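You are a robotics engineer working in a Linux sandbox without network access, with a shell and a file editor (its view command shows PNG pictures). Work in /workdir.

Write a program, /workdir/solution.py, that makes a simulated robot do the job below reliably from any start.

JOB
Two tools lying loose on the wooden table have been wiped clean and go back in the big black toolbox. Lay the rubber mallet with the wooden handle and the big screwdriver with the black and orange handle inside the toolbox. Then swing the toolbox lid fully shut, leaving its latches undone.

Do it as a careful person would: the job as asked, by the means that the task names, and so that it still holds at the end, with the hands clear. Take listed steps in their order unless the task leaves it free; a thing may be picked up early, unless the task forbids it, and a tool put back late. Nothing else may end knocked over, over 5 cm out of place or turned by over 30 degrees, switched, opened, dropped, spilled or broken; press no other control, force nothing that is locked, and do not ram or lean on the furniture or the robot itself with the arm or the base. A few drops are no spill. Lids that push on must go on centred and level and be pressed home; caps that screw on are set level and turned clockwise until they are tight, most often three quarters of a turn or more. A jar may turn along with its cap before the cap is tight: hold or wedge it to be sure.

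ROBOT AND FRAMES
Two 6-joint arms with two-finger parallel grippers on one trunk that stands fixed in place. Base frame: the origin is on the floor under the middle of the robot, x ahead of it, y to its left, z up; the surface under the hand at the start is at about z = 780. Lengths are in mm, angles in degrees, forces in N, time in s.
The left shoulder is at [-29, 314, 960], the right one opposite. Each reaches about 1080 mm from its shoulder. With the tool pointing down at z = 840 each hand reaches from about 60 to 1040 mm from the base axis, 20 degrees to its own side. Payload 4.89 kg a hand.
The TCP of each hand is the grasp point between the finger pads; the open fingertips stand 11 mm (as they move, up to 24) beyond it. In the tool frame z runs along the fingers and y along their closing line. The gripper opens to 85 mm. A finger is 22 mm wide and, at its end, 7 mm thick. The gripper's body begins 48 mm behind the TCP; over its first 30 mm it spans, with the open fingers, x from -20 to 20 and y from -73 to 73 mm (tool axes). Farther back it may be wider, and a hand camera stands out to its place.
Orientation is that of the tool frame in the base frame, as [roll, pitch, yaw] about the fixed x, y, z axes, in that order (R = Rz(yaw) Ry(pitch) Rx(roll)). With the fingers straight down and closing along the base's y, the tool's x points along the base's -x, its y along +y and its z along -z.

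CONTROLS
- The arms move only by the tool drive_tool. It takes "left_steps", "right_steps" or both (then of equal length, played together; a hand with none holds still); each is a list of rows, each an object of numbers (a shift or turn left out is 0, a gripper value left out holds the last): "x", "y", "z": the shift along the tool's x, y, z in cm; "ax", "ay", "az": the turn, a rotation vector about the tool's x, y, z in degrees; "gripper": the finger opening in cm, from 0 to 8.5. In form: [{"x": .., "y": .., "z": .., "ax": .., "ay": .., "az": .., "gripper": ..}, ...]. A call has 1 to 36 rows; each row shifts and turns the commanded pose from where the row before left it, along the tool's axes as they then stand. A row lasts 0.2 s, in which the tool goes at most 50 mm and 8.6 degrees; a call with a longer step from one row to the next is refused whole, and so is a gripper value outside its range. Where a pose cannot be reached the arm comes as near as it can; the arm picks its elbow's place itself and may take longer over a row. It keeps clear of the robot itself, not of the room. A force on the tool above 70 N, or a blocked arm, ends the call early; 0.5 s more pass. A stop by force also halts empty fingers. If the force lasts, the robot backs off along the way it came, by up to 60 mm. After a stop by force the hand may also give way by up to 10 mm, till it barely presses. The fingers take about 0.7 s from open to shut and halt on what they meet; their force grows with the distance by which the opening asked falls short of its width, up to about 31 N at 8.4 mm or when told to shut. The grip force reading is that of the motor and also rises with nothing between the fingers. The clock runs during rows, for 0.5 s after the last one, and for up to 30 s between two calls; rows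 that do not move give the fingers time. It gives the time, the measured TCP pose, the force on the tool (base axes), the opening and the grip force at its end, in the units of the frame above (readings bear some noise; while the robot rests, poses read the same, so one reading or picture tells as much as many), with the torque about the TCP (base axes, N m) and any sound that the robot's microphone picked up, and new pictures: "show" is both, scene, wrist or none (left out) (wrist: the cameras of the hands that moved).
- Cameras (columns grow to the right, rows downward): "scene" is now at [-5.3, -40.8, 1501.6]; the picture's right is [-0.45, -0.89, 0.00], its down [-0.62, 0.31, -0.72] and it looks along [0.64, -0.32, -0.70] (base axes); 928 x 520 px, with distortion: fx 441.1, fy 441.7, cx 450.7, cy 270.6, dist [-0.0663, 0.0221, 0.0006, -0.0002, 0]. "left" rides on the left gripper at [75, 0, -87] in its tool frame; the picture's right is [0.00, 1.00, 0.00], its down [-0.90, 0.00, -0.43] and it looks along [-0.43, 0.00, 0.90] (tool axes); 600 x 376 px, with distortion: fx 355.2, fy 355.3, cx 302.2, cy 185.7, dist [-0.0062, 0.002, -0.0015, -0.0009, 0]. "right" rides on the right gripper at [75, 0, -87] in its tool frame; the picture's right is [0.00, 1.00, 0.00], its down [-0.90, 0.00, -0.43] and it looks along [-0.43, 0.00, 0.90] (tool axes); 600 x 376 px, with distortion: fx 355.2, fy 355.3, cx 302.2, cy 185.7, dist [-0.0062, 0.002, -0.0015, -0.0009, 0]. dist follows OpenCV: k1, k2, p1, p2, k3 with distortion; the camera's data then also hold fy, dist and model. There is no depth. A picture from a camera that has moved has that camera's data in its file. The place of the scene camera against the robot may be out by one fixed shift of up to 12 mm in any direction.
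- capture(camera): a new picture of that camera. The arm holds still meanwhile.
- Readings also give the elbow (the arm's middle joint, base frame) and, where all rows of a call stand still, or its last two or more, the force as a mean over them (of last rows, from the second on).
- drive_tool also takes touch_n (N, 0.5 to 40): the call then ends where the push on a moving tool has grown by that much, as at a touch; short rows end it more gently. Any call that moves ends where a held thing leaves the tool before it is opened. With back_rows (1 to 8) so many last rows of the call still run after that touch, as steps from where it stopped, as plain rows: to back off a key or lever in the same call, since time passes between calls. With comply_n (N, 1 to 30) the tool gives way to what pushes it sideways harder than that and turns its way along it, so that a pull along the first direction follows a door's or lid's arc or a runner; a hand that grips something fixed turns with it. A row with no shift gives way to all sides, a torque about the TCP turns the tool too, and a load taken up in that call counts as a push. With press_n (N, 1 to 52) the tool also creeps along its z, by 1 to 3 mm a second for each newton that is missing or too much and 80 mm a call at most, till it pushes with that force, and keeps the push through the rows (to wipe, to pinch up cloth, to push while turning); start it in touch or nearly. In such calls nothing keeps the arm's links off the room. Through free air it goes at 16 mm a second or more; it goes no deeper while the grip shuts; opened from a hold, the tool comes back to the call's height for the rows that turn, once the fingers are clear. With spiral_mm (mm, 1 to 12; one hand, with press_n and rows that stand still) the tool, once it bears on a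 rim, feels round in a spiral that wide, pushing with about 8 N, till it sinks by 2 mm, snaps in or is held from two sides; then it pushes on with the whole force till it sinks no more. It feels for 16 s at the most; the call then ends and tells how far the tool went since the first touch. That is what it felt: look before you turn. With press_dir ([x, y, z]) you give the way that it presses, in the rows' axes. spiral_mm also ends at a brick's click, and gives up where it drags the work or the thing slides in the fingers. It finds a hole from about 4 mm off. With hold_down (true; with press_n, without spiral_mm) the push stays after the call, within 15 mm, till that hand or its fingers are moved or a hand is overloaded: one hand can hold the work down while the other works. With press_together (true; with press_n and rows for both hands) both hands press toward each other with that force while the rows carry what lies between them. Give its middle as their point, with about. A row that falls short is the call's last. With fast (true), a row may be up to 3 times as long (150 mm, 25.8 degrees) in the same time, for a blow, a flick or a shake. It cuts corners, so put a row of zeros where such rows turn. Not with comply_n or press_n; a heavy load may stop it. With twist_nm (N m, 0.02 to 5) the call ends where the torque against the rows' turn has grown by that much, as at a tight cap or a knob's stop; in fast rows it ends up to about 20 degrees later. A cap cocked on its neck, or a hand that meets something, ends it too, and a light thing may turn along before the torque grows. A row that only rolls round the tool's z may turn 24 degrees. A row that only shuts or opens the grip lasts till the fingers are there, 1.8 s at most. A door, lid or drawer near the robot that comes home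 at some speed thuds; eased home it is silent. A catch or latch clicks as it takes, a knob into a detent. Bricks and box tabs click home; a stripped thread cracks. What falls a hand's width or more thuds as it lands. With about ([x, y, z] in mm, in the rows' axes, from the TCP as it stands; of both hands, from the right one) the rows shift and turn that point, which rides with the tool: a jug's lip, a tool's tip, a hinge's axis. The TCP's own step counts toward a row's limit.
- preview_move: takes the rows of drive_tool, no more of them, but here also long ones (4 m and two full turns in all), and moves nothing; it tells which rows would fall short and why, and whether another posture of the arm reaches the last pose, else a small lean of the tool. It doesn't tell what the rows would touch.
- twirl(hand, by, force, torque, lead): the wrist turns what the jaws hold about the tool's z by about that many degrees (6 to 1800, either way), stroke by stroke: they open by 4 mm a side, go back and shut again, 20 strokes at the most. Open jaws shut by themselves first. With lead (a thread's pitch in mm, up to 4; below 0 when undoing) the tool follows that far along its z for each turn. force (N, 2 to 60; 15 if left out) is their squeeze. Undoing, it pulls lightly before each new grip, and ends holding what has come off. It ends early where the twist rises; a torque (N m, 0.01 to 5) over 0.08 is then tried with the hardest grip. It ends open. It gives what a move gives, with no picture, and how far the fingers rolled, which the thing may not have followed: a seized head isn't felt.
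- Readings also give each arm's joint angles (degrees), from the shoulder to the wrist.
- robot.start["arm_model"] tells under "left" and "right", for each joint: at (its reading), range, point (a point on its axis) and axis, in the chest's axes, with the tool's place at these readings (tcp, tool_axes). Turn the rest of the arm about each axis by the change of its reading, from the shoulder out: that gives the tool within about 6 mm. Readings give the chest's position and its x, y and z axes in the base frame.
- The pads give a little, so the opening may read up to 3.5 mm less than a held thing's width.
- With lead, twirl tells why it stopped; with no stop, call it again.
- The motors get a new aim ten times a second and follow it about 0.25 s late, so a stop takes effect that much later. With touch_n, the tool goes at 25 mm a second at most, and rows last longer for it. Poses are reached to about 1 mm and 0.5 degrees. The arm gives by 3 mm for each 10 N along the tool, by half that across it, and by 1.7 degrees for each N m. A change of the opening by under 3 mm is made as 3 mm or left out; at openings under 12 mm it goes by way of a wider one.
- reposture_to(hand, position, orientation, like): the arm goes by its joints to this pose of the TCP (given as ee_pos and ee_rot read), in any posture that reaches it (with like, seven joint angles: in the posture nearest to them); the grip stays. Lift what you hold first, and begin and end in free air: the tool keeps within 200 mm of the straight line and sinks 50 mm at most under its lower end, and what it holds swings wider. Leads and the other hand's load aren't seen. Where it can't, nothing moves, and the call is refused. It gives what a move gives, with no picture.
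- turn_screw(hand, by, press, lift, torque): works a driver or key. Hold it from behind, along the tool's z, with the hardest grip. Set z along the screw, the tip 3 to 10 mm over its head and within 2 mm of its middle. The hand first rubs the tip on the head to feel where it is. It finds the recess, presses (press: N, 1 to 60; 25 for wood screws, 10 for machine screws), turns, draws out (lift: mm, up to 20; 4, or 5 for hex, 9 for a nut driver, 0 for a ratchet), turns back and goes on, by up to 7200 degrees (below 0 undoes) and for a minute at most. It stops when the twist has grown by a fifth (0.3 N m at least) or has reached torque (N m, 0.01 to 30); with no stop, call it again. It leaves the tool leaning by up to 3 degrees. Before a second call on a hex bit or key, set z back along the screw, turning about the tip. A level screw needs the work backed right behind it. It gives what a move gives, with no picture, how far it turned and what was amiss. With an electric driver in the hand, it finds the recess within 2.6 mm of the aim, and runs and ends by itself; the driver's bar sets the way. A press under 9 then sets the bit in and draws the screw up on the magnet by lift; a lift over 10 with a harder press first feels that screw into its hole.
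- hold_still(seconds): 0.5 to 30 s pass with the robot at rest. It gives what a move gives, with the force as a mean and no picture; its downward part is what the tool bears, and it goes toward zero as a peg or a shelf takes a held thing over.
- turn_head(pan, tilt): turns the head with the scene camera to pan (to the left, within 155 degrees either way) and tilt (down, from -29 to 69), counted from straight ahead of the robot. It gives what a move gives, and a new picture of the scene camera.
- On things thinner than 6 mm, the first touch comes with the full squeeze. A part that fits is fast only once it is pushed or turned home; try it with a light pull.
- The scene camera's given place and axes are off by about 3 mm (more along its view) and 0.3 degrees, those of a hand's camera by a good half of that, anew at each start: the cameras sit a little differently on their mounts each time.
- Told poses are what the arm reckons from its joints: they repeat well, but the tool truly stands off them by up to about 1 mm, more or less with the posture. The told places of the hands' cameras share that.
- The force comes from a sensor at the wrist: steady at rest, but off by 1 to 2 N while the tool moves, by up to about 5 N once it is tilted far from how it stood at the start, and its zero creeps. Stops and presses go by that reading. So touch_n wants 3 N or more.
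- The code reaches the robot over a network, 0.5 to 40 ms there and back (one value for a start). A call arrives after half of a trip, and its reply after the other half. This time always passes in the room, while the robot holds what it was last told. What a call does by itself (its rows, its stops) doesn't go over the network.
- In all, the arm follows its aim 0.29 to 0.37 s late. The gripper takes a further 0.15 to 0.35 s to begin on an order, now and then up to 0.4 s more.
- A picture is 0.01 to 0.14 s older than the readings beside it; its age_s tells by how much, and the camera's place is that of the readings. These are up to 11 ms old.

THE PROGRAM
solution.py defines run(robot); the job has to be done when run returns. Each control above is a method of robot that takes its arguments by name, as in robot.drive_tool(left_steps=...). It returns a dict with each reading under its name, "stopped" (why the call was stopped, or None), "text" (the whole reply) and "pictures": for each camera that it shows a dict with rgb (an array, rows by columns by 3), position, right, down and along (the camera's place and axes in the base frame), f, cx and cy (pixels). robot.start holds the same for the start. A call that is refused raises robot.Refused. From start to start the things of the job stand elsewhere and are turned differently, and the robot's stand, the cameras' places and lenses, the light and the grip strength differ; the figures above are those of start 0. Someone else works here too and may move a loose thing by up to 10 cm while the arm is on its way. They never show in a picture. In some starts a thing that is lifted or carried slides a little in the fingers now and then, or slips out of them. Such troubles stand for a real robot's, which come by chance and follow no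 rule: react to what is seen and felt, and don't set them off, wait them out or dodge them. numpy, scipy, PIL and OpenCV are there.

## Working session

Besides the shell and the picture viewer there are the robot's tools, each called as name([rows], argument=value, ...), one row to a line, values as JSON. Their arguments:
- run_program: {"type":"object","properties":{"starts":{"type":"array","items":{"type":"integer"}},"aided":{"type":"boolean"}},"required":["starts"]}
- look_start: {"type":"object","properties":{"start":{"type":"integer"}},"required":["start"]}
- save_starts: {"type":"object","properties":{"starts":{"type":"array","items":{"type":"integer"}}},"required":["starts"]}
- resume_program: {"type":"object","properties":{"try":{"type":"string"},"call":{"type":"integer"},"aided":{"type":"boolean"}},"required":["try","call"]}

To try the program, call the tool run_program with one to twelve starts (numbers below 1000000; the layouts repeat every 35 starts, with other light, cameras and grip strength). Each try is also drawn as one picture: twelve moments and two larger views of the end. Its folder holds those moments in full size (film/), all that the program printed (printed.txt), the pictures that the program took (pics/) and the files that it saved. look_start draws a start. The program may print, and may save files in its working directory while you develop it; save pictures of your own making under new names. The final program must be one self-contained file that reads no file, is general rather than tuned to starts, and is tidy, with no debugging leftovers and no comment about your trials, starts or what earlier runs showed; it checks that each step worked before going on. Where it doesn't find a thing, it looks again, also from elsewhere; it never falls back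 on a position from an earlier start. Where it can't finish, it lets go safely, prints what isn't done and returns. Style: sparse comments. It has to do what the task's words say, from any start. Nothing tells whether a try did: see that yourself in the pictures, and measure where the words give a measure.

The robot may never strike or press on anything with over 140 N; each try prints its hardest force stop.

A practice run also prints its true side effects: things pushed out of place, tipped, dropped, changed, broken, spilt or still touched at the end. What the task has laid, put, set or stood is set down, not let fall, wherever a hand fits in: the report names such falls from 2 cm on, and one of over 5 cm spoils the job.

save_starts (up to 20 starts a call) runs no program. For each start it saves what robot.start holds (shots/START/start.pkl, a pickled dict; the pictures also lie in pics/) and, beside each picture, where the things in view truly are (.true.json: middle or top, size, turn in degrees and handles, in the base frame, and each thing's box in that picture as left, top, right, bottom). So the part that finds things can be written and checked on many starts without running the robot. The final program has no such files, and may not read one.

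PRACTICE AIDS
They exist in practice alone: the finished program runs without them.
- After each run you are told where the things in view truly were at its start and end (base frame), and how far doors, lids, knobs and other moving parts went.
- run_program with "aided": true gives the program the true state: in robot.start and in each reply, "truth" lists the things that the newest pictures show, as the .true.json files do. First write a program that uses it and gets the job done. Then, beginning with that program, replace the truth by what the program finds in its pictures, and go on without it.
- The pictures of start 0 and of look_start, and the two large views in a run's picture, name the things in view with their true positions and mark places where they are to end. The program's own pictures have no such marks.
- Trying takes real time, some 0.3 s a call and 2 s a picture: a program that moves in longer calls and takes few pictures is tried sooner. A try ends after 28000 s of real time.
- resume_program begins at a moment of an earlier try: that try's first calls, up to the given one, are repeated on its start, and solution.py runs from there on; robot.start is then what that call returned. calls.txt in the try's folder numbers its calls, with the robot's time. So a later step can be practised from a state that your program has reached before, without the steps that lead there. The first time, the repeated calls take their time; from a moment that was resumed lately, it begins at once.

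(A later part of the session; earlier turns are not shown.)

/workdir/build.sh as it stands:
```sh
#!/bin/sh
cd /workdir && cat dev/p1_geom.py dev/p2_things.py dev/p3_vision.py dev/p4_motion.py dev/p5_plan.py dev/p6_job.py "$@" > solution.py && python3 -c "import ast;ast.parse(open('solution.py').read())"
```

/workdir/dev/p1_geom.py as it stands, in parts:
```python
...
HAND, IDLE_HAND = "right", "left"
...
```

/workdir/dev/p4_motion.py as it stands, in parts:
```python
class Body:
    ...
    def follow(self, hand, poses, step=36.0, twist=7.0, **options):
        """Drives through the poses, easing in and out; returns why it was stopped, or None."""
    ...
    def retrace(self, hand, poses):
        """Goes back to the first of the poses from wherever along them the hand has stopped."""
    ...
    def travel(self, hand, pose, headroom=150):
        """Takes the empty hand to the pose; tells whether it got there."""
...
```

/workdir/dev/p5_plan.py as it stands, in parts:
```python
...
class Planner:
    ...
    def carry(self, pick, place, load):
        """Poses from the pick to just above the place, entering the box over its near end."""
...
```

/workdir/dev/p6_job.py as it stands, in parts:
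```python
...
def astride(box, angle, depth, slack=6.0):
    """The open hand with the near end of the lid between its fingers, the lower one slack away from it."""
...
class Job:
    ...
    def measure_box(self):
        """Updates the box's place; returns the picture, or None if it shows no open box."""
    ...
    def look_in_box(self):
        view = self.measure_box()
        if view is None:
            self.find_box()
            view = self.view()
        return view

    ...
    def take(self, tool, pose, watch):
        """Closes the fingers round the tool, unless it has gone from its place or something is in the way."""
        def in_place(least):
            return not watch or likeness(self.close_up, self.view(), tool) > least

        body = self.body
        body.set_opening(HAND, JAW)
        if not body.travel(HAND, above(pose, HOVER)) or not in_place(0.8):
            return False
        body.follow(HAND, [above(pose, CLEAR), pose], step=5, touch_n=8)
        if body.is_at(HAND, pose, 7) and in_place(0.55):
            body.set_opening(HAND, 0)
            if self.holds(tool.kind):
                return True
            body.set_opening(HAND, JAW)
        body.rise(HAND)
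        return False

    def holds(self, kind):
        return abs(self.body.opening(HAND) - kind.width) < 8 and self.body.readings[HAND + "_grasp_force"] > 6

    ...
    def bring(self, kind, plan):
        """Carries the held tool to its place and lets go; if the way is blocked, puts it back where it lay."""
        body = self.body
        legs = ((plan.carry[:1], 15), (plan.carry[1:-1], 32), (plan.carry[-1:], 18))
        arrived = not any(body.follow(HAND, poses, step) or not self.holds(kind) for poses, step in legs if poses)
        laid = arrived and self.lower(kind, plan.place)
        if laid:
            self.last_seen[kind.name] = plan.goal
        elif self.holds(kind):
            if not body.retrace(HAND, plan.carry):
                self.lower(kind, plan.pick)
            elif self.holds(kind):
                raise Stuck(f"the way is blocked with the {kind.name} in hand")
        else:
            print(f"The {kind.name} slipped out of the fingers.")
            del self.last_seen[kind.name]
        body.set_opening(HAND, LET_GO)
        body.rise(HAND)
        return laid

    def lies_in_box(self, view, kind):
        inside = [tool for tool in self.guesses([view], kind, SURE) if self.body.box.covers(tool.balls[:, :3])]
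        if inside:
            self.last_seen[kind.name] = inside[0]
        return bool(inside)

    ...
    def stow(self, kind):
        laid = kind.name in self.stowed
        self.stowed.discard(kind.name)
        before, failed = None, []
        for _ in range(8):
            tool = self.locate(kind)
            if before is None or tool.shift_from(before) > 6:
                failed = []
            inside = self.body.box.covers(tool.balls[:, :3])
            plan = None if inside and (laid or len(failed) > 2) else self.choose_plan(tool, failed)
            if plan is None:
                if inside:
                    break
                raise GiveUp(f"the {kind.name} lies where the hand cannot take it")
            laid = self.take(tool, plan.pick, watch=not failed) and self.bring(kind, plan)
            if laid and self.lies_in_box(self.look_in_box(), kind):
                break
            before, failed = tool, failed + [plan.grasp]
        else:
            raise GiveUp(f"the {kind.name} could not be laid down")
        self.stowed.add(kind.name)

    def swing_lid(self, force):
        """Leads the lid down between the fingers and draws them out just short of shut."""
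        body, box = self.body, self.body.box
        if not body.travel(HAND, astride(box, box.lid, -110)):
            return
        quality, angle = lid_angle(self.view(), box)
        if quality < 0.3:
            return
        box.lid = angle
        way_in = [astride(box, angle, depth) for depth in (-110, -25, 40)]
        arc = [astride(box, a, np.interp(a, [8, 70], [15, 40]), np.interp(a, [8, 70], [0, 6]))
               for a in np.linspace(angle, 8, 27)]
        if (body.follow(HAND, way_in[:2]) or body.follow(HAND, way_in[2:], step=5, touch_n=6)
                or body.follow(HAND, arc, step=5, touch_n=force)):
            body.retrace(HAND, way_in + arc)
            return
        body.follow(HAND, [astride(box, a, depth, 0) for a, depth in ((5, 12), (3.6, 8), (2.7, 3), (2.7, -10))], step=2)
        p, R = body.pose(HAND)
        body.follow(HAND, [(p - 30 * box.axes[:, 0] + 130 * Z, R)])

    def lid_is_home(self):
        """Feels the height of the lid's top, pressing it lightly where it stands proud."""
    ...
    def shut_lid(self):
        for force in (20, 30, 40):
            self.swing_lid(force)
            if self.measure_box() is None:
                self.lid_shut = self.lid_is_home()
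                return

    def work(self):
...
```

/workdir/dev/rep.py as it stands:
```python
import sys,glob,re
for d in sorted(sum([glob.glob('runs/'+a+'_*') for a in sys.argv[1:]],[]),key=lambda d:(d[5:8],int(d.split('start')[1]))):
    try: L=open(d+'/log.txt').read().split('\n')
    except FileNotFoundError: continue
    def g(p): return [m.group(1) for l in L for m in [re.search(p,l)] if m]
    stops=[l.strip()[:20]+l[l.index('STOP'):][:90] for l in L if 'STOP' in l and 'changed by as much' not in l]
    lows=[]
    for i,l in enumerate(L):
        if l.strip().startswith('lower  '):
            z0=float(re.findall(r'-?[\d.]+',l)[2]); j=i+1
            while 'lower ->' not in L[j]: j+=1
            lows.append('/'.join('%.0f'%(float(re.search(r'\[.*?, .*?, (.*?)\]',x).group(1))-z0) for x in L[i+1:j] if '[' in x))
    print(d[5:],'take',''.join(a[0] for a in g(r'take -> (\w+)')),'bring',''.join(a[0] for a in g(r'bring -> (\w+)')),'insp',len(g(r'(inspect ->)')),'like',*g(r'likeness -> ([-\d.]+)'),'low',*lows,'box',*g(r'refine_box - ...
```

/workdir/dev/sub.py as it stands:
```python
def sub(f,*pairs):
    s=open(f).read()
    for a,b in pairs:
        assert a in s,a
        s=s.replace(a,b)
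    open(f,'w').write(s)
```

run_program(starts=[70,71,72,73,74,75,76,77,78,79])

```text
start 70: the program ran to its end; ended at 151 s after 67 calls; force stops 0; side effects: none; picture: runs/012_start70/film.png
truly, at the start (base frame, mm): rubber mallet middle [430.0, -649.0, 802.0], turned 90.0 degrees; toolbox top [950.0, -446.0, 784.0], turned 90.0 degrees; black and orange flat screwdriver middle [385.0, 48.0, 792.0], turned -17.0 degrees; toolbox lid middle [950.0, -693.0, 1046.0], turned to 112.0 degrees (shut 0.0, open 112.0)
truly, at the end (base frame, mm): rubber mallet middle [833.0, -407.0, 806.0], turned -180.0 degrees; black and orange flat screwdriver middle [860.0, -481.0, 797.0], turned -1.0 degrees; toolbox lid middle [950.0, -445.0, 983.0], turned to -0.0 degrees (shut 0.0, open 112.0)
truly, parts that move: toolbox lid turns from 0 (shut) to 112 (open) degrees: 112 at the start, -0 to 112 on the way, -0 at the end; chair-end toolbox latch turns from 0 (shut) to 165 (open) degrees: 165 at the start, 165 to 165 on the way, 165 at the end; bit case lid turns from 0 (shut) to 100 (open) degrees: -0 at the start, -0 to -0 on the way, -0 at the end; bit case clasp turns from 0 (shut) to 85 (open) degrees: 0 at the start, 0 to 0 on the way, 0 at the end; carrying handle turns from 0 (shut) to 90 (open) degrees: -0 at the start, -0 to -0 on the way, -0 at the end
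Both tools lie in the toolbox and its lid is shut.

start 71: the program ran to its end; ended at 157 s after 68 calls; force stops 0; side effects: none; picture: runs/012_start71/film.png
truly, at the start (base frame, mm): rubber mallet middle [380.0, -649.0, 802.0], turned 90.0 degrees; toolbox top [900.0, -446.0, 784.0], turned 90.0 degrees; black and orange flat screwdriver middle [307.0, -150.0, 792.0], turned 13.0 degrees; toolbox lid middle [900.0, -693.0, 1046.0], turned to 112.0 degrees (shut 0.0, open 112.0)
truly, at the end (base frame, mm): rubber mallet middle [782.0, -408.0, 806.0], turned 180.0 degrees; toolbox top [900.0, -446.0, 784.0], turned 90.0 degrees; black and orange flat screwdriver middle [811.0, -482.0, 797.0], turned -1.0 degrees; toolbox lid middle [900.0, -446.0, 983.0], turned to -0.0 degrees (shut 0.0, open 112.0)
truly, parts that move: toolbox lid turns from 0 (shut) to 112 (open) degrees: 112 at the start, -0 to 112 on the way, -0 at the end; chair-end toolbox latch turns from 0 (shut) to 165 (open) degrees: 165 at the start, 165 to 165 on the way, 165 at the end; bit case lid turns from 0 (shut) to 100 (open) degrees: -0 at the start, -0 to -0 on the way, -0 at the end; bit case clasp turns from 0 (shut) to 85 (open) degrees: 0 at the start, 0 to 0 on the way, 0 at the end; carrying handle turns from 0 (shut) to 90 (open) degrees: -0 at the start, -0 to -0 on the way, -0 at the end
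Both tools lie in the toolbox and its lid is shut.

start 72: the program ran to its end; ended at 154 s after 68 calls; force stops 0; side effects: none; picture: runs/012_start72/film.png
truly, at the start (base frame, mm): rubber mallet middle [477.0, -766.0, 802.0], turned 136.0 degrees; toolbox top [900.0, -446.0, 784.0], turned 90.0 degrees; black and orange flat screwdriver middle [424.0, -69.0, 792.0], turned -80.0 degrees; toolbox lid middle [900.0, -693.0, 1046.0], turned to 112.0 degrees (shut 0.0, open 112.0)
truly, at the end (base frame, mm): rubber mallet middle [780.0, -411.0, 806.0], turned -180.0 degrees; toolbox top [900.0, -446.0, 784.0], turned 90.0 degrees; black and orange flat screwdriver middle [810.0, -486.0, 797.0], turned 1.0 degrees; toolbox lid middle [900.0, -446.0, 983.0], turned to -0.0 degrees (shut 0.0, open 112.0)
truly, parts that move: toolbox lid turns from 0 (shut) to 112 (open) degrees: 112 at the start, -0 to 112 on the way, -0 at the end; chair-end toolbox latch turns from 0 (shut) to 165 (open) degrees: 165 at the start, 165 to 165 on the way, 165 at the end; bit case lid turns from 0 (shut) to 100 (open) degrees: -0 at the start, -0 to -0 on the way, -0 at the end; bit case clasp turns from 0 (shut) to 85 (open) degrees: 0 at the start, 0 to 0 on the way, 0 at the end; carrying handle turns from 0 (shut) to 90 (open) degrees: -0 at the start, -0 to -0 on the way, -0 at the end
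Both tools lie in the toolbox and its lid is shut.

start 73: the program ran to its end; ended at 175 s after 77 calls; force stops 0; side effects: none; picture: runs/012_start73/film.png
truly, at the start (base frame, mm): rubber mallet middle [508.0, -455.0, 802.0], turned 89.0 degrees; toolbox top [950.0, -396.0, 784.0], turned 90.0 degrees; black and orange flat screwdriver middle [323.0, -5.0, 792.0], turned 129.0 degrees; toolbox lid middle [950.0, -643.0, 1046.0], turned to 112.0 degrees (shut 0.0, open 112.0)
truly, at the end (base frame, mm): rubber mallet middle [831.0, -357.0, 806.0], turned -179.0 degrees; black and orange flat screwdriver middle [839.0, -435.0, 797.0], turned -179.0 degrees; toolbox lid middle [950.0, -395.0, 983.0], turned to -0.0 degrees (shut 0.0, open 112.0)
truly, parts that move: toolbox lid turns from 0 (shut) to 112 (open) degrees: 112 at the start, -0 to 112 on the way, -0 at the end; chair-end toolbox latch turns from 0 (shut) to 165 (open) degrees: 165 at the start, 165 to 165 on the way, 165 at the end; bit case lid turns from 0 (shut) to 100 (open) degrees: -0 at the start, -0 to -0 on the way, -0 at the end; bit case clasp turns from 0 (shut) to 85 (open) degrees: 0 at the start, 0 to 0 on the way, 0 at the end; front-end toolbox latch turns from 0 (shut) to 165 (open) degrees: 165 at the start, 165 to 165 on the way, 165 at the end; combination pliers arm turns from 0 (shut) to 38 (open) degrees: 0 at the start, 0 to 0 on the way, 0 at the end; carrying handle turns from 0 (shut) to 90 (open) degrees: -0 at the start, -0 to -0 on the way, -0 at the end
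The mallet slipped out of the fingers.
Both tools lie in the toolbox and its lid is shut.

start 74: the program ran to its end; ended at 178 s after 79 calls; force stops 0; side effects: none; picture: runs/012_start74/film.png
truly, at the start (base frame, mm): rubber mallet middle [407.0, -698.0, 802.0], turned 81.0 degrees; toolbox top [900.0, -446.0, 784.0], turned 90.0 degrees; black and orange flat screwdriver middle [305.0, -148.0, 792.0], turned 151.0 degrees; toolbox lid middle [900.0, -693.0, 1046.0], turned to 112.0 degrees (shut 0.0, open 112.0)
truly, at the end (base frame, mm): rubber mallet middle [782.0, -409.0, 806.0], turned -180.0 degrees; toolbox top [900.0, -445.0, 784.0], turned 90.0 degrees; black and orange flat screwdriver middle [788.0, -483.0, 797.0], turned -180.0 degrees; toolbox lid middle [900.0, -445.0, 983.0], turned to -0.0 degrees (shut 0.0, open 112.0)
truly, parts that move: toolbox lid turns from 0 (shut) to 112 (open) degrees: 112 at the start, -0 to 112 on the way, -0 at the end; chair-end toolbox latch turns from 0 (shut) to 165 (open) degrees: 165 at the start, 165 to 165 on the way, 165 at the end; bit case lid turns from 0 (shut) to 100 (open) degrees: -0 at the start, -0 to -0 on the way, -0 at the end; bit case clasp turns from 0 (shut) to 85 (open) degrees: 0 at the start, 0 to 0 on the way, 0 at the end; front-end toolbox latch turns from 0 (shut) to 165 (open) degrees: 165 at the start, 165 to 165 on the way, 165 at the end; combination pliers arm turns from 0 (shut) to 38 (open) degrees: 0 at the start, 0 to 0 on the way, 0 at the end; carrying handle turns from 0 (shut) to 90 (open) degrees: -0 at the start, -0 to -0 on the way, -0 at the end
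The screwdriver slipped out of the fingers.
Both tools lie in the toolbox and its lid is shut.

start 75: the program ran to its end; ended at 175 s after 78 calls; force stops 0; side effects: none; picture: runs/012_start75/film.png
truly, at the start (base frame, mm): rubber mallet middle [451.0, -574.0, 802.0], turned 93.0 degrees; toolbox top [900.0, -446.0, 784.0], turned 90.0 degrees; black and orange flat screwdriver middle [426.0, 21.0, 792.0], turned 64.0 degrees; toolbox lid middle [900.0, -693.0, 1046.0], turned to 112.0 degrees (shut 0.0, open 112.0)
truly, at the end (base frame, mm): rubber mallet middle [781.0, -405.0, 806.0], turned -179.0 degrees; toolbox top [900.0, -446.0, 784.0], turned 90.0 degrees; black and orange flat screwdriver middle [800.0, -481.0, 797.0], turned -1.0 degrees; toolbox lid middle [900.0, -446.0, 983.0], turned to -0.0 degrees (shut 0.0, open 112.0)
truly, parts that move: toolbox lid turns from 0 (shut) to 112 (open) degrees: 112 at the start, -0 to 112 on the way, -0 at the end; chair-end toolbox latch turns from 0 (shut) to 165 (open) degrees: 165 at the start, 165 to 165 on the way, 165 at the end; bit case lid turns from 0 (shut) to 100 (open) degrees: -0 at the start, -0 to -0 on the way, -0 at the end; bit case clasp turns from 0 (shut) to 85 (open) degrees: 0 at the start, 0 to 0 on the way, 0 at the end; carrying handle turns from 0 (shut) to 90 (open) degrees: -0 at the start, -0 to -0 on the way, -0 at the end
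The mallet slipped out of the fingers.
Both tools lie in the toolbox and its lid is shut.

start 76: the program ran to its end; ended at 167 s after 77 calls; force stops 0; side effects: mallet was dropped, not set down; rubber mallet was let fall 18 cm into its place; picture: runs/012_start76/film.png
truly, at the start (base frame, mm): rubber mallet middle [485.0, -544.0, 802.0], turned 95.0 degrees; toolbox top [900.0, -446.0, 784.0], turned 90.0 degrees; black and orange flat screwdriver middle [393.0, -81.0, 792.0], turned -49.0 degrees; toolbox lid middle [900.0, -693.0, 1046.0], turned to 112.0 degrees (shut 0.0, open 112.0)
truly, at the end (base frame, mm): rubber mallet middle [780.0, -408.0, 806.0], turned -180.0 degrees; toolbox top [900.0, -446.0, 784.0], turned 90.0 degrees; black and orange flat screwdriver middle [801.0, -482.0, 797.0], turned 0.0 degrees; toolbox lid middle [900.0, -446.0, 983.0], turned to -0.0 degrees (shut 0.0, open 112.0)
truly, parts that move: toolbox lid turns from 0 (shut) to 112 (open) degrees: 112 at the start, -0 to 112 on the way, -0 at the end; chair-end toolbox latch turns from 0 (shut) to 165 (open) degrees: 165 at the start, 165 to 165 on the way, 165 at the end; bit case lid turns from 0 (shut) to 100 (open) degrees: -0 at the start, -0 to -0 on the way, -0 at the end; bit case clasp turns from 0 (shut) to 85 (open) degrees: 0 at the start, 0 to 0 on the way, 0 at the end; carrying handle turns from 0 (shut) to 90 (open) degrees: -0 at the start, -0 to -0 on the way, -0 at the end
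The mallet slipped out of the fingers.
Both tools lie in the toolbox and its lid is shut.

start 77: the program ran to its end; ended at 147 s after 64 calls; force stops 0; side effects: driver orange was dropped, not set down; black and orange flat screwdriver was let fall 21 cm into its place; picture: runs/012_start77/film.png
truly, at the start (base frame, mm): rubber mallet middle [380.0, -649.0, 802.0], turned 90.0 degrees; toolbox top [900.0, -446.0, 784.0], turned 90.0 degrees; black and orange flat screwdriver middle [302.0, -125.0, 792.0], turned 60.0 degrees; toolbox lid middle [900.0, -693.0, 1046.0], turned to 112.0 degrees (shut 0.0, open 112.0)
truly, at the end (base frame, mm): rubber mallet middle [781.0, -408.0, 806.0], turned -180.0 degrees; toolbox top [900.0, -446.0, 784.0], turned 90.0 degrees; black and orange flat screwdriver middle [792.0, -546.0, 797.0], turned -2.0 degrees; toolbox lid middle [900.0, -446.0, 983.0], turned to -0.0 degrees (shut 0.0, open 112.0)
truly, parts that move: toolbox lid turns from 0 (shut) to 112 (open) degrees: 112 at the start, -0 to 112 on the way, -0 at the end; chair-end toolbox latch turns from 0 (shut) to 165 (open) degrees: 165 at the start, 165 to 165 on the way, 165 at the end; bit case lid turns from 0 (shut) to 100 (open) degrees: -0 at the start, -0 to -0 on the way, -0 at the end; bit case clasp turns from 0 (shut) to 85 (open) degrees: 0 at the start, 0 to 0 on the way, 0 at the end; small ratchet lever turns from -25 (shut) to 25 (open) degrees: 25 at the start, 25 to 25 on the way, 25 at the end; large ratchet lever turns from -25 (shut) to 25 (open) degrees: 25 at the start, 25 to 25 on the way, 25 at the end; carrying handle turns from 0 (shut) to 90 (open) degrees: -0 at the start, -0 to -0 on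 the way, -0 at the end
The screwdriver slipped out of the fingers.
Both tools lie in the toolbox and its lid is shut.

start 78: the program ran to its end; ended at 179 s after 78 calls; force stops 0; side effects: none; picture: runs/012_start78/film.png
truly, at the start (base frame, mm): rubber mallet middle [380.0, -649.0, 802.0], turned 90.0 degrees; toolbox top [900.0, -446.0, 784.0], turned 90.0 degrees; black and orange flat screwdriver middle [269.0, -125.0, 792.0], turned -130.0 degrees; toolbox lid middle [900.0, -693.0, 1046.0], turned to 112.0 degrees (shut 0.0, open 112.0)
truly, at the end (base frame, mm): rubber mallet middle [780.0, -407.0, 806.0], turned -180.0 degrees; toolbox top [900.0, -445.0, 784.0], turned 90.0 degrees; black and orange flat screwdriver middle [777.0, -484.0, 797.0], turned -180.0 degrees; toolbox lid middle [900.0, -445.0, 983.0], turned to -0.0 degrees (shut 0.0, open 112.0)
truly, parts that move: toolbox lid turns from 0 (shut) to 112 (open) degrees: 112 at the start, -0 to 112 on the way, -0 at the end; chair-end toolbox latch turns from 0 (shut) to 165 (open) degrees: 165 at the start, 165 to 165 on the way, 165 at the end; bit case lid turns from 0 (shut) to 100 (open) degrees: -0 at the start, -0 to -0 on the way, -0 at the end; bit case clasp turns from 0 (shut) to 85 (open) degrees: 0 at the start, 0 to 0 on the way, 0 at the end; combination pliers arm turns from 0 (shut) to 38 (open) degrees: 0 at the start, 0 to 0 on the way, 0 at the end; front-end toolbox latch turns from 0 (shut) to 165 (open) degrees: 165 at the start, 165 to 165 on the way, 165 at the end; carrying handle turns from 0 (shut) to 90 (open) degrees: -0 at the start, -0 to -0 on the way, -0 at the end
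The mallet slipped out of the fingers.
Both tools lie in the toolbox and its lid is shut.

start 79: the program ran to its end; ended at 109 s after 53 calls; force stops 0; side effects: none; picture: runs/012_start79/film.png
truly, at the start (base frame, mm): rubber mallet middle [380.0, -649.0, 802.0], turned 90.0 degrees; toolbox top [900.0, -446.0, 784.0], turned 90.0 degrees; black and orange flat screwdriver middle [250.0, -232.0, 792.0], turned -69.0 degrees; toolbox lid middle [900.0, -693.0, 1046.0], turned to 112.0 degrees (shut 0.0, open 112.0)
truly, at the end (base frame, mm): rubber mallet middle [781.0, -407.0, 806.0], turned -180.0 degrees; toolbox top [900.0, -446.0, 784.0], turned 90.0 degrees; black and orange flat screwdriver middle [801.0, -482.0, 797.0], turned -1.0 degrees; toolbox lid middle [900.0, -693.0, 1046.0], turned to 112.0 degrees (shut 0.0, open 112.0)
truly, parts that move: toolbox lid turns from 0 (shut) to 112 (open) degrees: 112 at the start, 112 to 112 on the way, 112 at the end; chair-end toolbox latch turns from 0 (shut) to 165 (open) degrees: 165 at the start, 165 to 165 on the way, 165 at the end; bit case lid turns from 0 (shut) to 100 (open) degrees: -0 at the start, -0 to -0 on the way, -0 at the end; bit case clasp turns from 0 (shut) to 85 (open) degrees: 0 at the start, 0 to 0 on the way, 0 at the end
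Not done: the lid is not shut.
```

```bash
cd /workdir && python3 dev/rep.py 012 | cut -c1-300; grep -h FAULT runs/012_*/log.txt
```

```text
012_start70 take FTT bring TT insp 3 like -0.07 0.91 0.57 0.96 0.92 low 1 -2 box 0.88 0.89 0.89 0.90 0.33 lid 0.60 111.81 True
012_start71 take TFT bring TT insp 3 like 0.93 0.59 0.08 0.07 0.93 0.89 low 1 -4 box 0.89 0.89 0.88 0.89 0.35 lid 0.62 111.75 True
012_start72 take FTT bring TT insp 3 like 0.28 0.90 0.75 0.96 0.88 low 14/12 -1 box 0.88 0.88 0.89 0.88 0.36 lid 0.61 111.37 True
012_start73 take TTT bring FTT insp 3 like 0.93 0.64 0.93 0.67 0.91 0.89 low 0 -6 box 0.88 0.89 0.89 0.89 0.40 lid 0.49 111.41 True
012_start74 take TTT bring TFT insp 3 like 0.95 0.66 0.91 0.89 0.90 0.86 low 1 -3 box 0.90 0.89 0.90 0.90 0.33 lid 0.38 111.41 True
012_start75 take TTT bring FTT insp 3 like 0.93 0.69 0.89 0.73 0.96 0.94 low 0 -3 box 0.89 0.90 0.90 0.90 0.33 lid 0.64 111.77 True
012_start76 take TTT bring FTT insp 3 like 0.92 0.68 0.94 0.77 0.97 0.94 low 0 -3 box 0.88 0.87 0.87 0.87 0.34 lid 0.52 111.16 True
012_start77 take TT bring TF insp 3 like 0.93 0.58 0.95 0.91 low 1 box 0.90 0.90 0.89 0.36 lid 0.60 111.87 True
012_start78 take TTT bring FTT insp 3 like 0.94 0.63 0.94 0.78 0.87 0.87 low 3 -2 box 0.89 0.89 0.90 0.90 0.35 lid 0.59 111.63 True
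012_start79 take TT bring TT insp 2 like 0.93 0.59 0.96 0.91 low 0 -3 box 0.90 0.91 0.90 0.90 0.44 lid 0.16 112.00 False
cwd /workdir/runs/012_start70 FAULT {'ghost': 'mallet', 'd': [50, -40]}
FAULT ghost mallet(468,-598,90,780)
cwd /workdir/runs/012_start71 FAULT {'ghost': 'screwdriver', 'd': [5, 18], 'late': 1}
FAULT ghost screwdriver(310,-131,13,780)
cwd /workdir/runs/012_start72 FAULT {'ghost': 'mallet', 'd': [40, 0], 'late': 1}
FAULT ghost mallet(445,-738,135,780)
cwd /workdir/runs/012_start73 FAULT {'drop': 'mallet', 'at': 0.0}
FAULT drop
cwd /workdir/runs/012_start74 FAULT {'drop': 'screwdriver', 'at': 0.5}
FAULT drop
cwd /workdir/runs/012_start75 FAULT {'drop': 'mallet', 'at': 0.6}
FAULT drop
cwd /workdir/runs/012_start76 FAULT {'drop': 'mallet', 'at': 1.0}
FAULT drop
cwd /workdir/runs/012_start77 FAULT {'drop': 'screwdriver', 'at': 1.0}
FAULT drop
cwd /workdir/runs/012_start78 FAULT {'drop': 'mallet', 'at': 0.85}
FAULT drop
cwd /workdir/runs/012_start79 FAULT {'box': 'lid', 'd': [0, 60, 0]}
FAULT box box[ 9.000e+02 -3.875e+02 -1.000e-01]
```

```bash
cd /workdir && python3 - <<'E'
import sys; sys.path.insert(0,'dev')
from sub import sub
sub('dev/p6_job.py',
('''        legs = ((plan.carry[:1], 15), (plan.carry[1:-1], 32), (plan.carry[-1:], 18))
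        arrived = not any(body.follow(HAND, poses, step) or not self.holds(kind) for poses, step in legs if poses)
''','''        legs = ((plan.carry[:1], {"step": 15}), (plan.carry[1:-1], {"step": 32}),
                (plan.carry[-1:], {"step": 8, "touch_n": 10}))
        arrived = not any(body.follow(HAND, poses, **how) or not self.holds(kind) for poses, how in legs if poses)
'''),
('''            laid = self.take(tool, plan.pick, watch=not failed) and self.bring(kind, plan)
            if laid and self.lies_in_box(self.look_in_box(), kind):
                break
''','''            laid = False
            if self.take(tool, plan.pick, watch=not failed):
                laid = self.bring(kind, plan)
                view = self.look_in_box()
                if laid and self.lies_in_box(view, kind):
                    break
'''),
('in_place(0.8)','in_place(0.77)'),('in_place(0.55)','in_place(0.5)'),
('''        if not body.travel(HAND, astride(box, box.lid, -110)):
            return
''','''        if not body.travel(HAND, astride(box, box.lid, -110)):
            return False
'''),
('''        if quality < 0.3:
            return
''','''        if quality < 0.3:
            return False
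'''),
('''            body.retrace(HAND, way_in + arc)
            return
''','''            body.retrace(HAND, way_in + arc)
            return False
'''),
('''130 * Z, R)])
''','''130 * Z, R)])
        return True
'''),
('''            self.swing_lid(force)
            if self.measure_box() is None:
                self.lid_shut = self.lid_is_home()
                return
''','''            if self.swing_lid(force) and self.measure_box() is None:
                self.lid_shut = self.lid_is_home()
                return
            self.look_in_box()
'''),
)
E
cat > dev/faults.json <<'E'
{"79":{"box":"lid","d":[0,60,0]},
"80":{"box":"lid","d":[50,-10,0]},
"81":{"box":"lid","d":[-40,0,0]},
"82":{"box":"mallet","d":[0,60,0]},
"83":{"box":"mallet","d":[-80,0,0]},
"84":{"box":"screwdriver","d":[0,-70,0]},
"85":{"box":"screwdriver","d":[0,70,0]}}
E
./build.sh dev/trace.py dev/faults.py; for f in runs/01[012]_*/log.txt; do grep -h 'lid_angle' $f | cut -c17-21; done | sort | tr '\n' ' '
```

```text
0.16  0.38  0.39  0.41  0.45  0.48  0.49  0.52  0.52  0.52  0.52  0.56  0.57  0.58  0.59  0.59  0.59  0.60  0.60  0.60  0.60  0.60  0.60  0.61  0.61  0.61  0.61  0.62  0.62  0.62  0.63  0.63  0.64  0.64  
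```

run_program(starts=[79,80,81,82,83,84,85,72,43])

```text
start 79: the program ran to its end; ended at 161 s after 71 calls; force stops 0; side effects: none; picture: runs/013_start79/film.png
truly, at the start (base frame, mm): rubber mallet middle [380.0, -649.0, 802.0], turned 90.0 degrees; toolbox top [900.0, -446.0, 784.0], turned 90.0 degrees; black and orange flat screwdriver middle [250.0, -232.0, 792.0], turned -69.0 degrees; toolbox lid middle [900.0, -693.0, 1046.0], turned to 112.0 degrees (shut 0.0, open 112.0)
truly, at the end (base frame, mm): rubber mallet middle [782.0, -407.0, 806.0], turned -180.0 degrees; toolbox top [900.0, -445.0, 784.0], turned 90.0 degrees; black and orange flat screwdriver middle [800.0, -481.0, 797.0], turned -1.0 degrees; toolbox lid middle [900.0, -445.0, 983.0], turned to -0.0 degrees (shut 0.0, open 112.0)
truly, parts that move: toolbox lid turns from 0 (shut) to 112 (open) degrees: 112 at the start, -0 to 112 on the way, -0 at the end; chair-end toolbox latch turns from 0 (shut) to 165 (open) degrees: 165 at the start, 165 to 165 on the way, 165 at the end; bit case lid turns from 0 (shut) to 100 (open) degrees: -0 at the start, -0 to -0 on the way, -0 at the end; bit case clasp turns from 0 (shut) to 85 (open) degrees: 0 at the start, 0 to 0 on the way, 0 at the end; carrying handle turns from 0 (shut) to 90 (open) degrees: -0 at the start, -0 to -0 on the way, -0 at the end
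Both tools lie in the toolbox and its lid is shut.

start 80: the program ran to its end; ended at 169 s after 68 calls; force stops 0; side effects: none; picture: runs/013_start80/film.png
truly, at the start (base frame, mm): rubber mallet middle [457.0, -699.0, 802.0], turned 79.0 degrees; toolbox top [900.0, -446.0, 784.0], turned 90.0 degrees; black and orange flat screwdriver middle [358.0, 16.0, 792.0], turned -139.0 degrees; toolbox lid middle [900.0, -693.0, 1046.0], turned to 112.0 degrees (shut 0.0, open 112.0)
truly, at the end (base frame, mm): rubber mallet middle [782.0, -406.0, 806.0], turned -179.0 degrees; toolbox top [901.0, -445.0, 784.0], turned 90.0 degrees; black and orange flat screwdriver middle [781.0, -482.0, 797.0], turned -180.0 degrees; toolbox lid middle [901.0, -445.0, 983.0], turned to -0.0 degrees (shut 0.0, open 112.0)
truly, parts that move: toolbox lid turns from 0 (shut) to 112 (open) degrees: 112 at the start, -0 to 112 on the way, -0 at the end; chair-end toolbox latch turns from 0 (shut) to 165 (open) degrees: 165 at the start, 165 to 165 on the way, 165 at the end; bit case lid turns from 0 (shut) to 100 (open) degrees: -0 at the start, -0 to -0 on the way, -0 at the end; bit case clasp turns from 0 (shut) to 85 (open) degrees: 0 at the start, 0 to 0 on the way, 0 at the end; combination pliers arm turns from 0 (shut) to 38 (open) degrees: 0 at the start, 0 to 0 on the way, 0 at the end; front-end toolbox latch turns from 0 (shut) to 165 (open) degrees: 165 at the start, 165 to 165 on the way, 165 at the end; carrying handle turns from 0 (shut) to 90 (open) degrees: 0.1 at the start, -0 to 0.1 on the way, -0 at the end
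Both tools lie in the toolbox and its lid is shut.

start 81: the program ran to its end; ended at 158 s after 64 calls; force stops 0; side effects: none; picture: runs/013_start81/film.png
truly, at the start (base frame, mm): rubber mallet middle [572.0, -805.0, 802.0], turned 130.0 degrees; toolbox top [950.0, -496.0, 784.0], turned 90.0 degrees; black and orange flat screwdriver middle [457.0, -31.0, 792.0], turned 64.0 degrees; toolbox lid middle [950.0, -743.0, 1046.0], turned to 112.0 degrees (shut 0.0, open 112.0)
truly, at the end (base frame, mm): black and orange flat screwdriver middle [851.0, -530.0, 797.0], turned -1.0 degrees; toolbox lid middle [950.0, -495.0, 983.0], turned to -0.0 degrees (shut 0.0, open 112.0)
truly, parts that move: toolbox lid turns from 0 (shut) to 112 (open) degrees: 112 at the start, -0 to 112 on the way, -0 at the end; chair-end toolbox latch turns from 0 (shut) to 165 (open) degrees: 165 at the start, 165 to 165 on the way, 165 at the end; bit case lid turns from 0 (shut) to 100 (open) degrees: -0 at the start, -0 to -0 on the way, -0 at the end; bit case clasp turns from 0 (shut) to 85 (open) degrees: 0 at the start, 0 to 0 on the way, 0 at the end; carrying handle turns from 0 (shut) to 90 (open) degrees: -0 at the start, -0 to -0 on the way, -0 at the end
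Both tools lie in the toolbox and its lid is shut.

start 82: the program ran to its end; ended at 232 s after 89 calls; force stops 0; side effects: none; picture: runs/013_start82/film.png
truly, at the start (base frame, mm): rubber mallet middle [452.0, -707.0, 802.0], turned 80.0 degrees; toolbox top [900.0, -496.0, 784.0], turned 90.0 degrees; black and orange flat screwdriver middle [245.0, -331.0, 792.0], turned 77.0 degrees; toolbox lid middle [900.0, -743.0, 1046.0], turned to 112.0 degrees (shut 0.0, open 112.0)
truly, at the end (base frame, mm): rubber mallet middle [782.0, -457.0, 806.0], turned -180.0 degrees; toolbox top [900.0, -496.0, 784.0], turned 90.0 degrees; toolbox lid middle [900.0, -496.0, 983.0], turned to -0.0 degrees (shut 0.0, open 112.0)
truly, parts that move: toolbox lid turns from 0 (shut) to 112 (open) degrees: 112 at the start, -0 to 112 on the way, -0 at the end; chair-end toolbox latch turns from 0 (shut) to 165 (open) degrees: 165 at the start, 165 to 165 on the way, 165 at the end; bit case lid turns from 0 (shut) to 100 (open) degrees: -0 at the start, -0 to -0 on the way, -0 at the end; bit case clasp turns from 0 (shut) to 85 (open) degrees: 0 at the start, 0 to 0 on the way, 0 at the end; carrying handle turns from 0 (shut) to 90 (open) degrees: -0 at the start, -0 to -0 on the way, -0 at the end
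Both tools lie in the toolbox and its lid is shut.

start 83: the program ran to its end; ended at 281 s after 134 calls; force stops 0; side effects: none; picture: runs/013_start83/film.png
truly, at the start (base frame, mm): rubber mallet middle [501.0, -482.0, 802.0], turned -80.0 degrees; toolbox top [950.0, -396.0, 784.0], turned 90.0 degrees; black and orange flat screwdriver middle [336.0, 87.0, 792.0], turned 99.0 degrees; toolbox lid middle [950.0, -643.0, 1046.0], turned to 112.0 degrees (shut 0.0, open 112.0)
truly, at the end (base frame, mm): rubber mallet middle [844.0, -357.0, 806.0], turned 179.0 degrees; black and orange flat screwdriver middle [972.0, -425.0, 797.0], turned 0.0 degrees; toolbox lid middle [950.0, -395.0, 983.0], turned to -0.0 degrees (shut 0.0, open 112.0)
truly, parts that move: toolbox lid turns from 0 (shut) to 112 (open) degrees: 112 at the start, -0 to 112 on the way, -0 at the end; chair-end toolbox latch turns from 0 (shut) to 165 (open) degrees: 165 at the start, 165 to 165 on the way, 165 at the end; bit case clasp turns from 0 (shut) to 85 (open) degrees: 0 at the start, 0 to 0 on the way, 0 at the end; bit case lid turns from 0 (shut) to 100 (open) degrees: -0 at the start, -0 to -0 on the way, -0 at the end; combination pliers arm turns from 0 (shut) to 38 (open) degrees: 0 at the start, 0 to 0 on the way, 0 at the end; front-end toolbox latch turns from 0 (shut) to 165 (open) degrees: 165 at the start, 165 to 165 on the way, 165 at the end; large ratchet lever turns from -25 (shut) to 25 (open) degrees: 25 at the start, 25 to 25 on the way, 25 at the end; carrying handle turns from 0 (shut) to 90 (open) degrees: -0 at the start, -0 to -0 on the way, -0 at the end
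Trouble: the mallet lies where the hand cannot take it.
Trouble: the screwdriver was not found.
Both tools lie in the toolbox and its lid is shut.

start 84: the program ran to its end; ended at 220 s after 86 calls; force stops 0; side effects: none; picture: runs/013_start84/film.png
truly, at the start (base frame, mm): rubber mallet middle [380.0, -649.0, 802.0], turned 90.0 degrees; toolbox top [900.0, -446.0, 784.0], turned 90.0 degrees; black and orange flat screwdriver middle [380.0, 82.0, 792.0], turned -116.0 degrees; toolbox lid middle [900.0, -693.0, 1046.0], turned to 112.0 degrees (shut 0.0, open 112.0)
truly, at the end (base frame, mm): rubber mallet middle [781.0, -407.0, 806.0], turned -179.0 degrees; toolbox top [900.0, -446.0, 784.0], turned 90.0 degrees; black and orange flat screwdriver middle [787.0, -482.0, 797.0], turned -179.0 degrees; toolbox lid middle [900.0, -446.0, 983.0], turned to -0.0 degrees (shut 0.0, open 112.0)
truly, parts that move: toolbox lid turns from 0 (shut) to 112 (open) degrees: 112 at the start, -0 to 112 on the way, -0 at the end; chair-end toolbox latch turns from 0 (shut) to 165 (open) degrees: 165 at the start, 165 to 165 on the way, 165 at the end; bit case lid turns from 0 (shut) to 100 (open) degrees: -0 at the start, -0 to -0 on the way, -0 at the end; bit case clasp turns from 0 (shut) to 85 (open) degrees: 0 at the start, 0 to 0 on the way, 0 at the end; combination pliers arm turns from 0 (shut) to 38 (open) degrees: 0 at the start, 0 to 0 on the way, 0 at the end; front-end toolbox latch turns from 0 (shut) to 165 (open) degrees: 165 at the start, 165 to 165 on the way, 165 at the end; carrying handle turns from 0 (shut) to 90 (open) degrees: -0 at the start, -0 to -0 on the way, -0 at the end
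Both tools lie in the toolbox and its lid is shut.

start 85: the program ran to its end; ended at 211 s after 84 calls; force stops 0; side effects: none; picture: runs/013_start85/film.png
truly, at the start (base frame, mm): rubber mallet middle [464.0, -585.0, 802.0], turned 102.0 degrees; toolbox top [900.0, -396.0, 784.0], turned 90.0 degrees; black and orange flat screwdriver middle [446.0, -37.0, 792.0], turned 1.0 degrees; toolbox lid middle [900.0, -643.0, 1046.0], turned to 112.0 degrees (shut 0.0, open 112.0)
truly, at the end (base frame, mm): rubber mallet middle [780.0, -357.0, 806.0], turned 180.0 degrees; black and orange flat screwdriver middle [799.0, -433.0, 797.0], turned 0.0 degrees; toolbox lid middle [900.0, -395.0, 983.0], turned to -0.0 degrees (shut 0.0, open 112.0)
truly, parts that move: toolbox lid turns from 0 (shut) to 112 (open) degrees: 112 at the start, -0 to 112 on the way, -0 at the end; chair-end toolbox latch turns from 0 (shut) to 165 (open) degrees: 165 at the start, 165 to 165 on the way, 165 at the end; bit case lid turns from 0 (shut) to 100 (open) degrees: -0 at the start, -0 to -0 on the way, -0 at the end; bit case clasp turns from 0 (shut) to 85 (open) degrees: 0 at the start, 0 to 0 on the way, 0 at the end; combination pliers arm turns from 0 (shut) to 38 (open) degrees: 0 at the start, 0 to 0 on the way, 0 at the end; carrying handle turns from 0 (shut) to 90 (open) degrees: -0 at the start, -0 to -0 on the way, -0 at the end
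Both tools lie in the toolbox and its lid is shut.

start 72: the program ran to its end; ended at 148 s after 59 calls; force stops 0; side effects: none; picture: runs/013_start72/film.png
truly, at the start (base frame, mm): rubber mallet middle [477.0, -766.0, 802.0], turned 136.0 degrees; toolbox top [900.0, -446.0, 784.0], turned 90.0 degrees; black and orange flat screwdriver middle [424.0, -69.0, 792.0], turned -80.0 degrees; toolbox lid middle [900.0, -693.0, 1046.0], turned to 112.0 degrees (shut 0.0, open 112.0)
truly, at the end (base frame, mm): rubber mallet middle [781.0, -409.0, 806.0], turned -180.0 degrees; toolbox top [900.0, -446.0, 784.0], turned 90.0 degrees; black and orange flat screwdriver middle [811.0, -483.0, 797.0], turned -1.0 degrees; toolbox lid middle [900.0, -446.0, 983.0], turned to -0.0 degrees (shut 0.0, open 112.0)
truly, parts that move: toolbox lid turns from 0 (shut) to 112 (open) degrees: 112 at the start, -0 to 112 on the way, -0 at the end; chair-end toolbox latch turns from 0 (shut) to 165 (open) degrees: 165 at the start, 165 to 165 on the way, 165 at the end; bit case lid turns from 0 (shut) to 100 (open) degrees: -0 at the start, -0 to -0 on the way, -0 at the end; bit case clasp turns from 0 (shut) to 85 (open) degrees: 0 at the start, 0 to 0 on the way, 0 at the end; carrying handle turns from 0 (shut) to 90 (open) degrees: -0 at the start, -0 to -0 on the way, -0 at the end
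Both tools lie in the toolbox and its lid is shut.

start 43: the program ran to its end; ended at 153 s after 59 calls; force stops 0; side effects: none; picture: runs/013_start43/film.png
truly, at the start (base frame, mm): rubber mallet middle [380.0, -649.0, 802.0], turned 90.0 degrees; toolbox top [900.0, -446.0, 784.0], turned 90.0 degrees; black and orange flat screwdriver middle [269.0, -125.0, 792.0], turned -130.0 degrees; toolbox lid middle [900.0, -693.0, 1046.0], turned to 112.0 degrees (shut 0.0, open 112.0)
truly, at the end (base frame, mm): rubber mallet middle [781.0, -406.0, 806.0], turned -180.0 degrees; toolbox top [900.0, -446.0, 784.0], turned 90.0 degrees; black and orange flat screwdriver middle [757.0, -482.0, 797.0], turned -180.0 degrees; toolbox lid middle [900.0, -446.0, 983.0], turned to -0.0 degrees (shut 0.0, open 112.0)
truly, parts that move: toolbox lid turns from 0 (shut) to 112 (open) degrees: 112 at the start, -0 to 112 on the way, -0 at the end; chair-end toolbox latch turns from 0 (shut) to 165 (open) degrees: 165 at the start, 165 to 165 on the way, 165 at the end; bit case lid turns from 0 (shut) to 100 (open) degrees: -0 at the start, -0 to -0 on the way, -0 at the end; bit case clasp turns from 0 (shut) to 85 (open) degrees: 0 at the start, 0 to 0 on the way, 0 at the end; combination pliers arm turns from 0 (shut) to 38 (open) degrees: 0 at the start, 0 to 0 on the way, 0 at the end; front-end toolbox latch turns from 0 (shut) to 165 (open) degrees: 165 at the start, 165 to 165 on the way, 165 at the end; carrying handle turns from 0 (shut) to 90 (open) degrees: -0 at the start, -0 to -0 on the way, -0 at the end
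Both tools lie in the toolbox and its lid is shut.
```

```bash
cd /workdir && python3 dev/rep.py 013 | cut -c1-330
```

```text
013_start43 take TT bring TT insp 2 like 0.93 0.60 0.90 0.87 low -0 -1 box 0.89 0.89 0.90 0.90 0.34 lid 0.64 111.87 True
013_start72 take TT bring TT insp 2 like 0.91 0.79 0.96 0.87 low 4 -3 box 0.88 0.89 0.88 0.89 0.36 lid 0.62 111.63 True
013_start79 take TT bring TT insp 2 like 0.93 0.60 0.96 0.92 low 2 -3 box 0.90 0.90 0.91 0.91 0.43 0.90 0.33 lid 0.18 110.95 0.62 111.79 True
013_start80 take TT bring TT insp 2 like 0.95 0.69 0.87 0.81 low 7/6 -3 box 0.90 0.90 0.90 0.90 0.92 0.34 lid 0.39 110.79 0.58 111.44 True
013_start81 take TT bring TT insp 2 like 0.92 0.77 0.96 0.91 low 5/4 -3 box 0.91 0.90 0.91 0.91 0.88 0.33 lid 0.23 110.26 0.61 111.77 True
013_start82 take TTFT bring FTT insp 4 like 0.95 0.72 0.45 low 2 1 -4 box 0.90 0.39 0.90 0.89 0.89 0.89 0.34 lid 0.60 111.93 True
013_start83 take TTT bring TTT insp 8 like 0.88 0.84 0.95 0.73 0.89 0.80 low 17/16 12/10 -2 box 0.89 0.49 0.89 0.89 0.90 0.90 0.89 0.89 0.89 0.36 lid 0.64 111.67 True
013_start84 take TTT bring TFT insp 3 like 0.94 0.62 0.91 0.91 low 1 0 -2 box 0.89 0.90 0.48 0.90 0.91 0.90 0.33 lid 0.59 111.60 True
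013_start85 take TTT bring TFT insp 3 like 0.91 0.73 0.94 0.89 low 8/7 1 -2 box 0.88 0.88 0.37 0.88 0.89 0.89 0.41 lid 0.47 111.24 True
```

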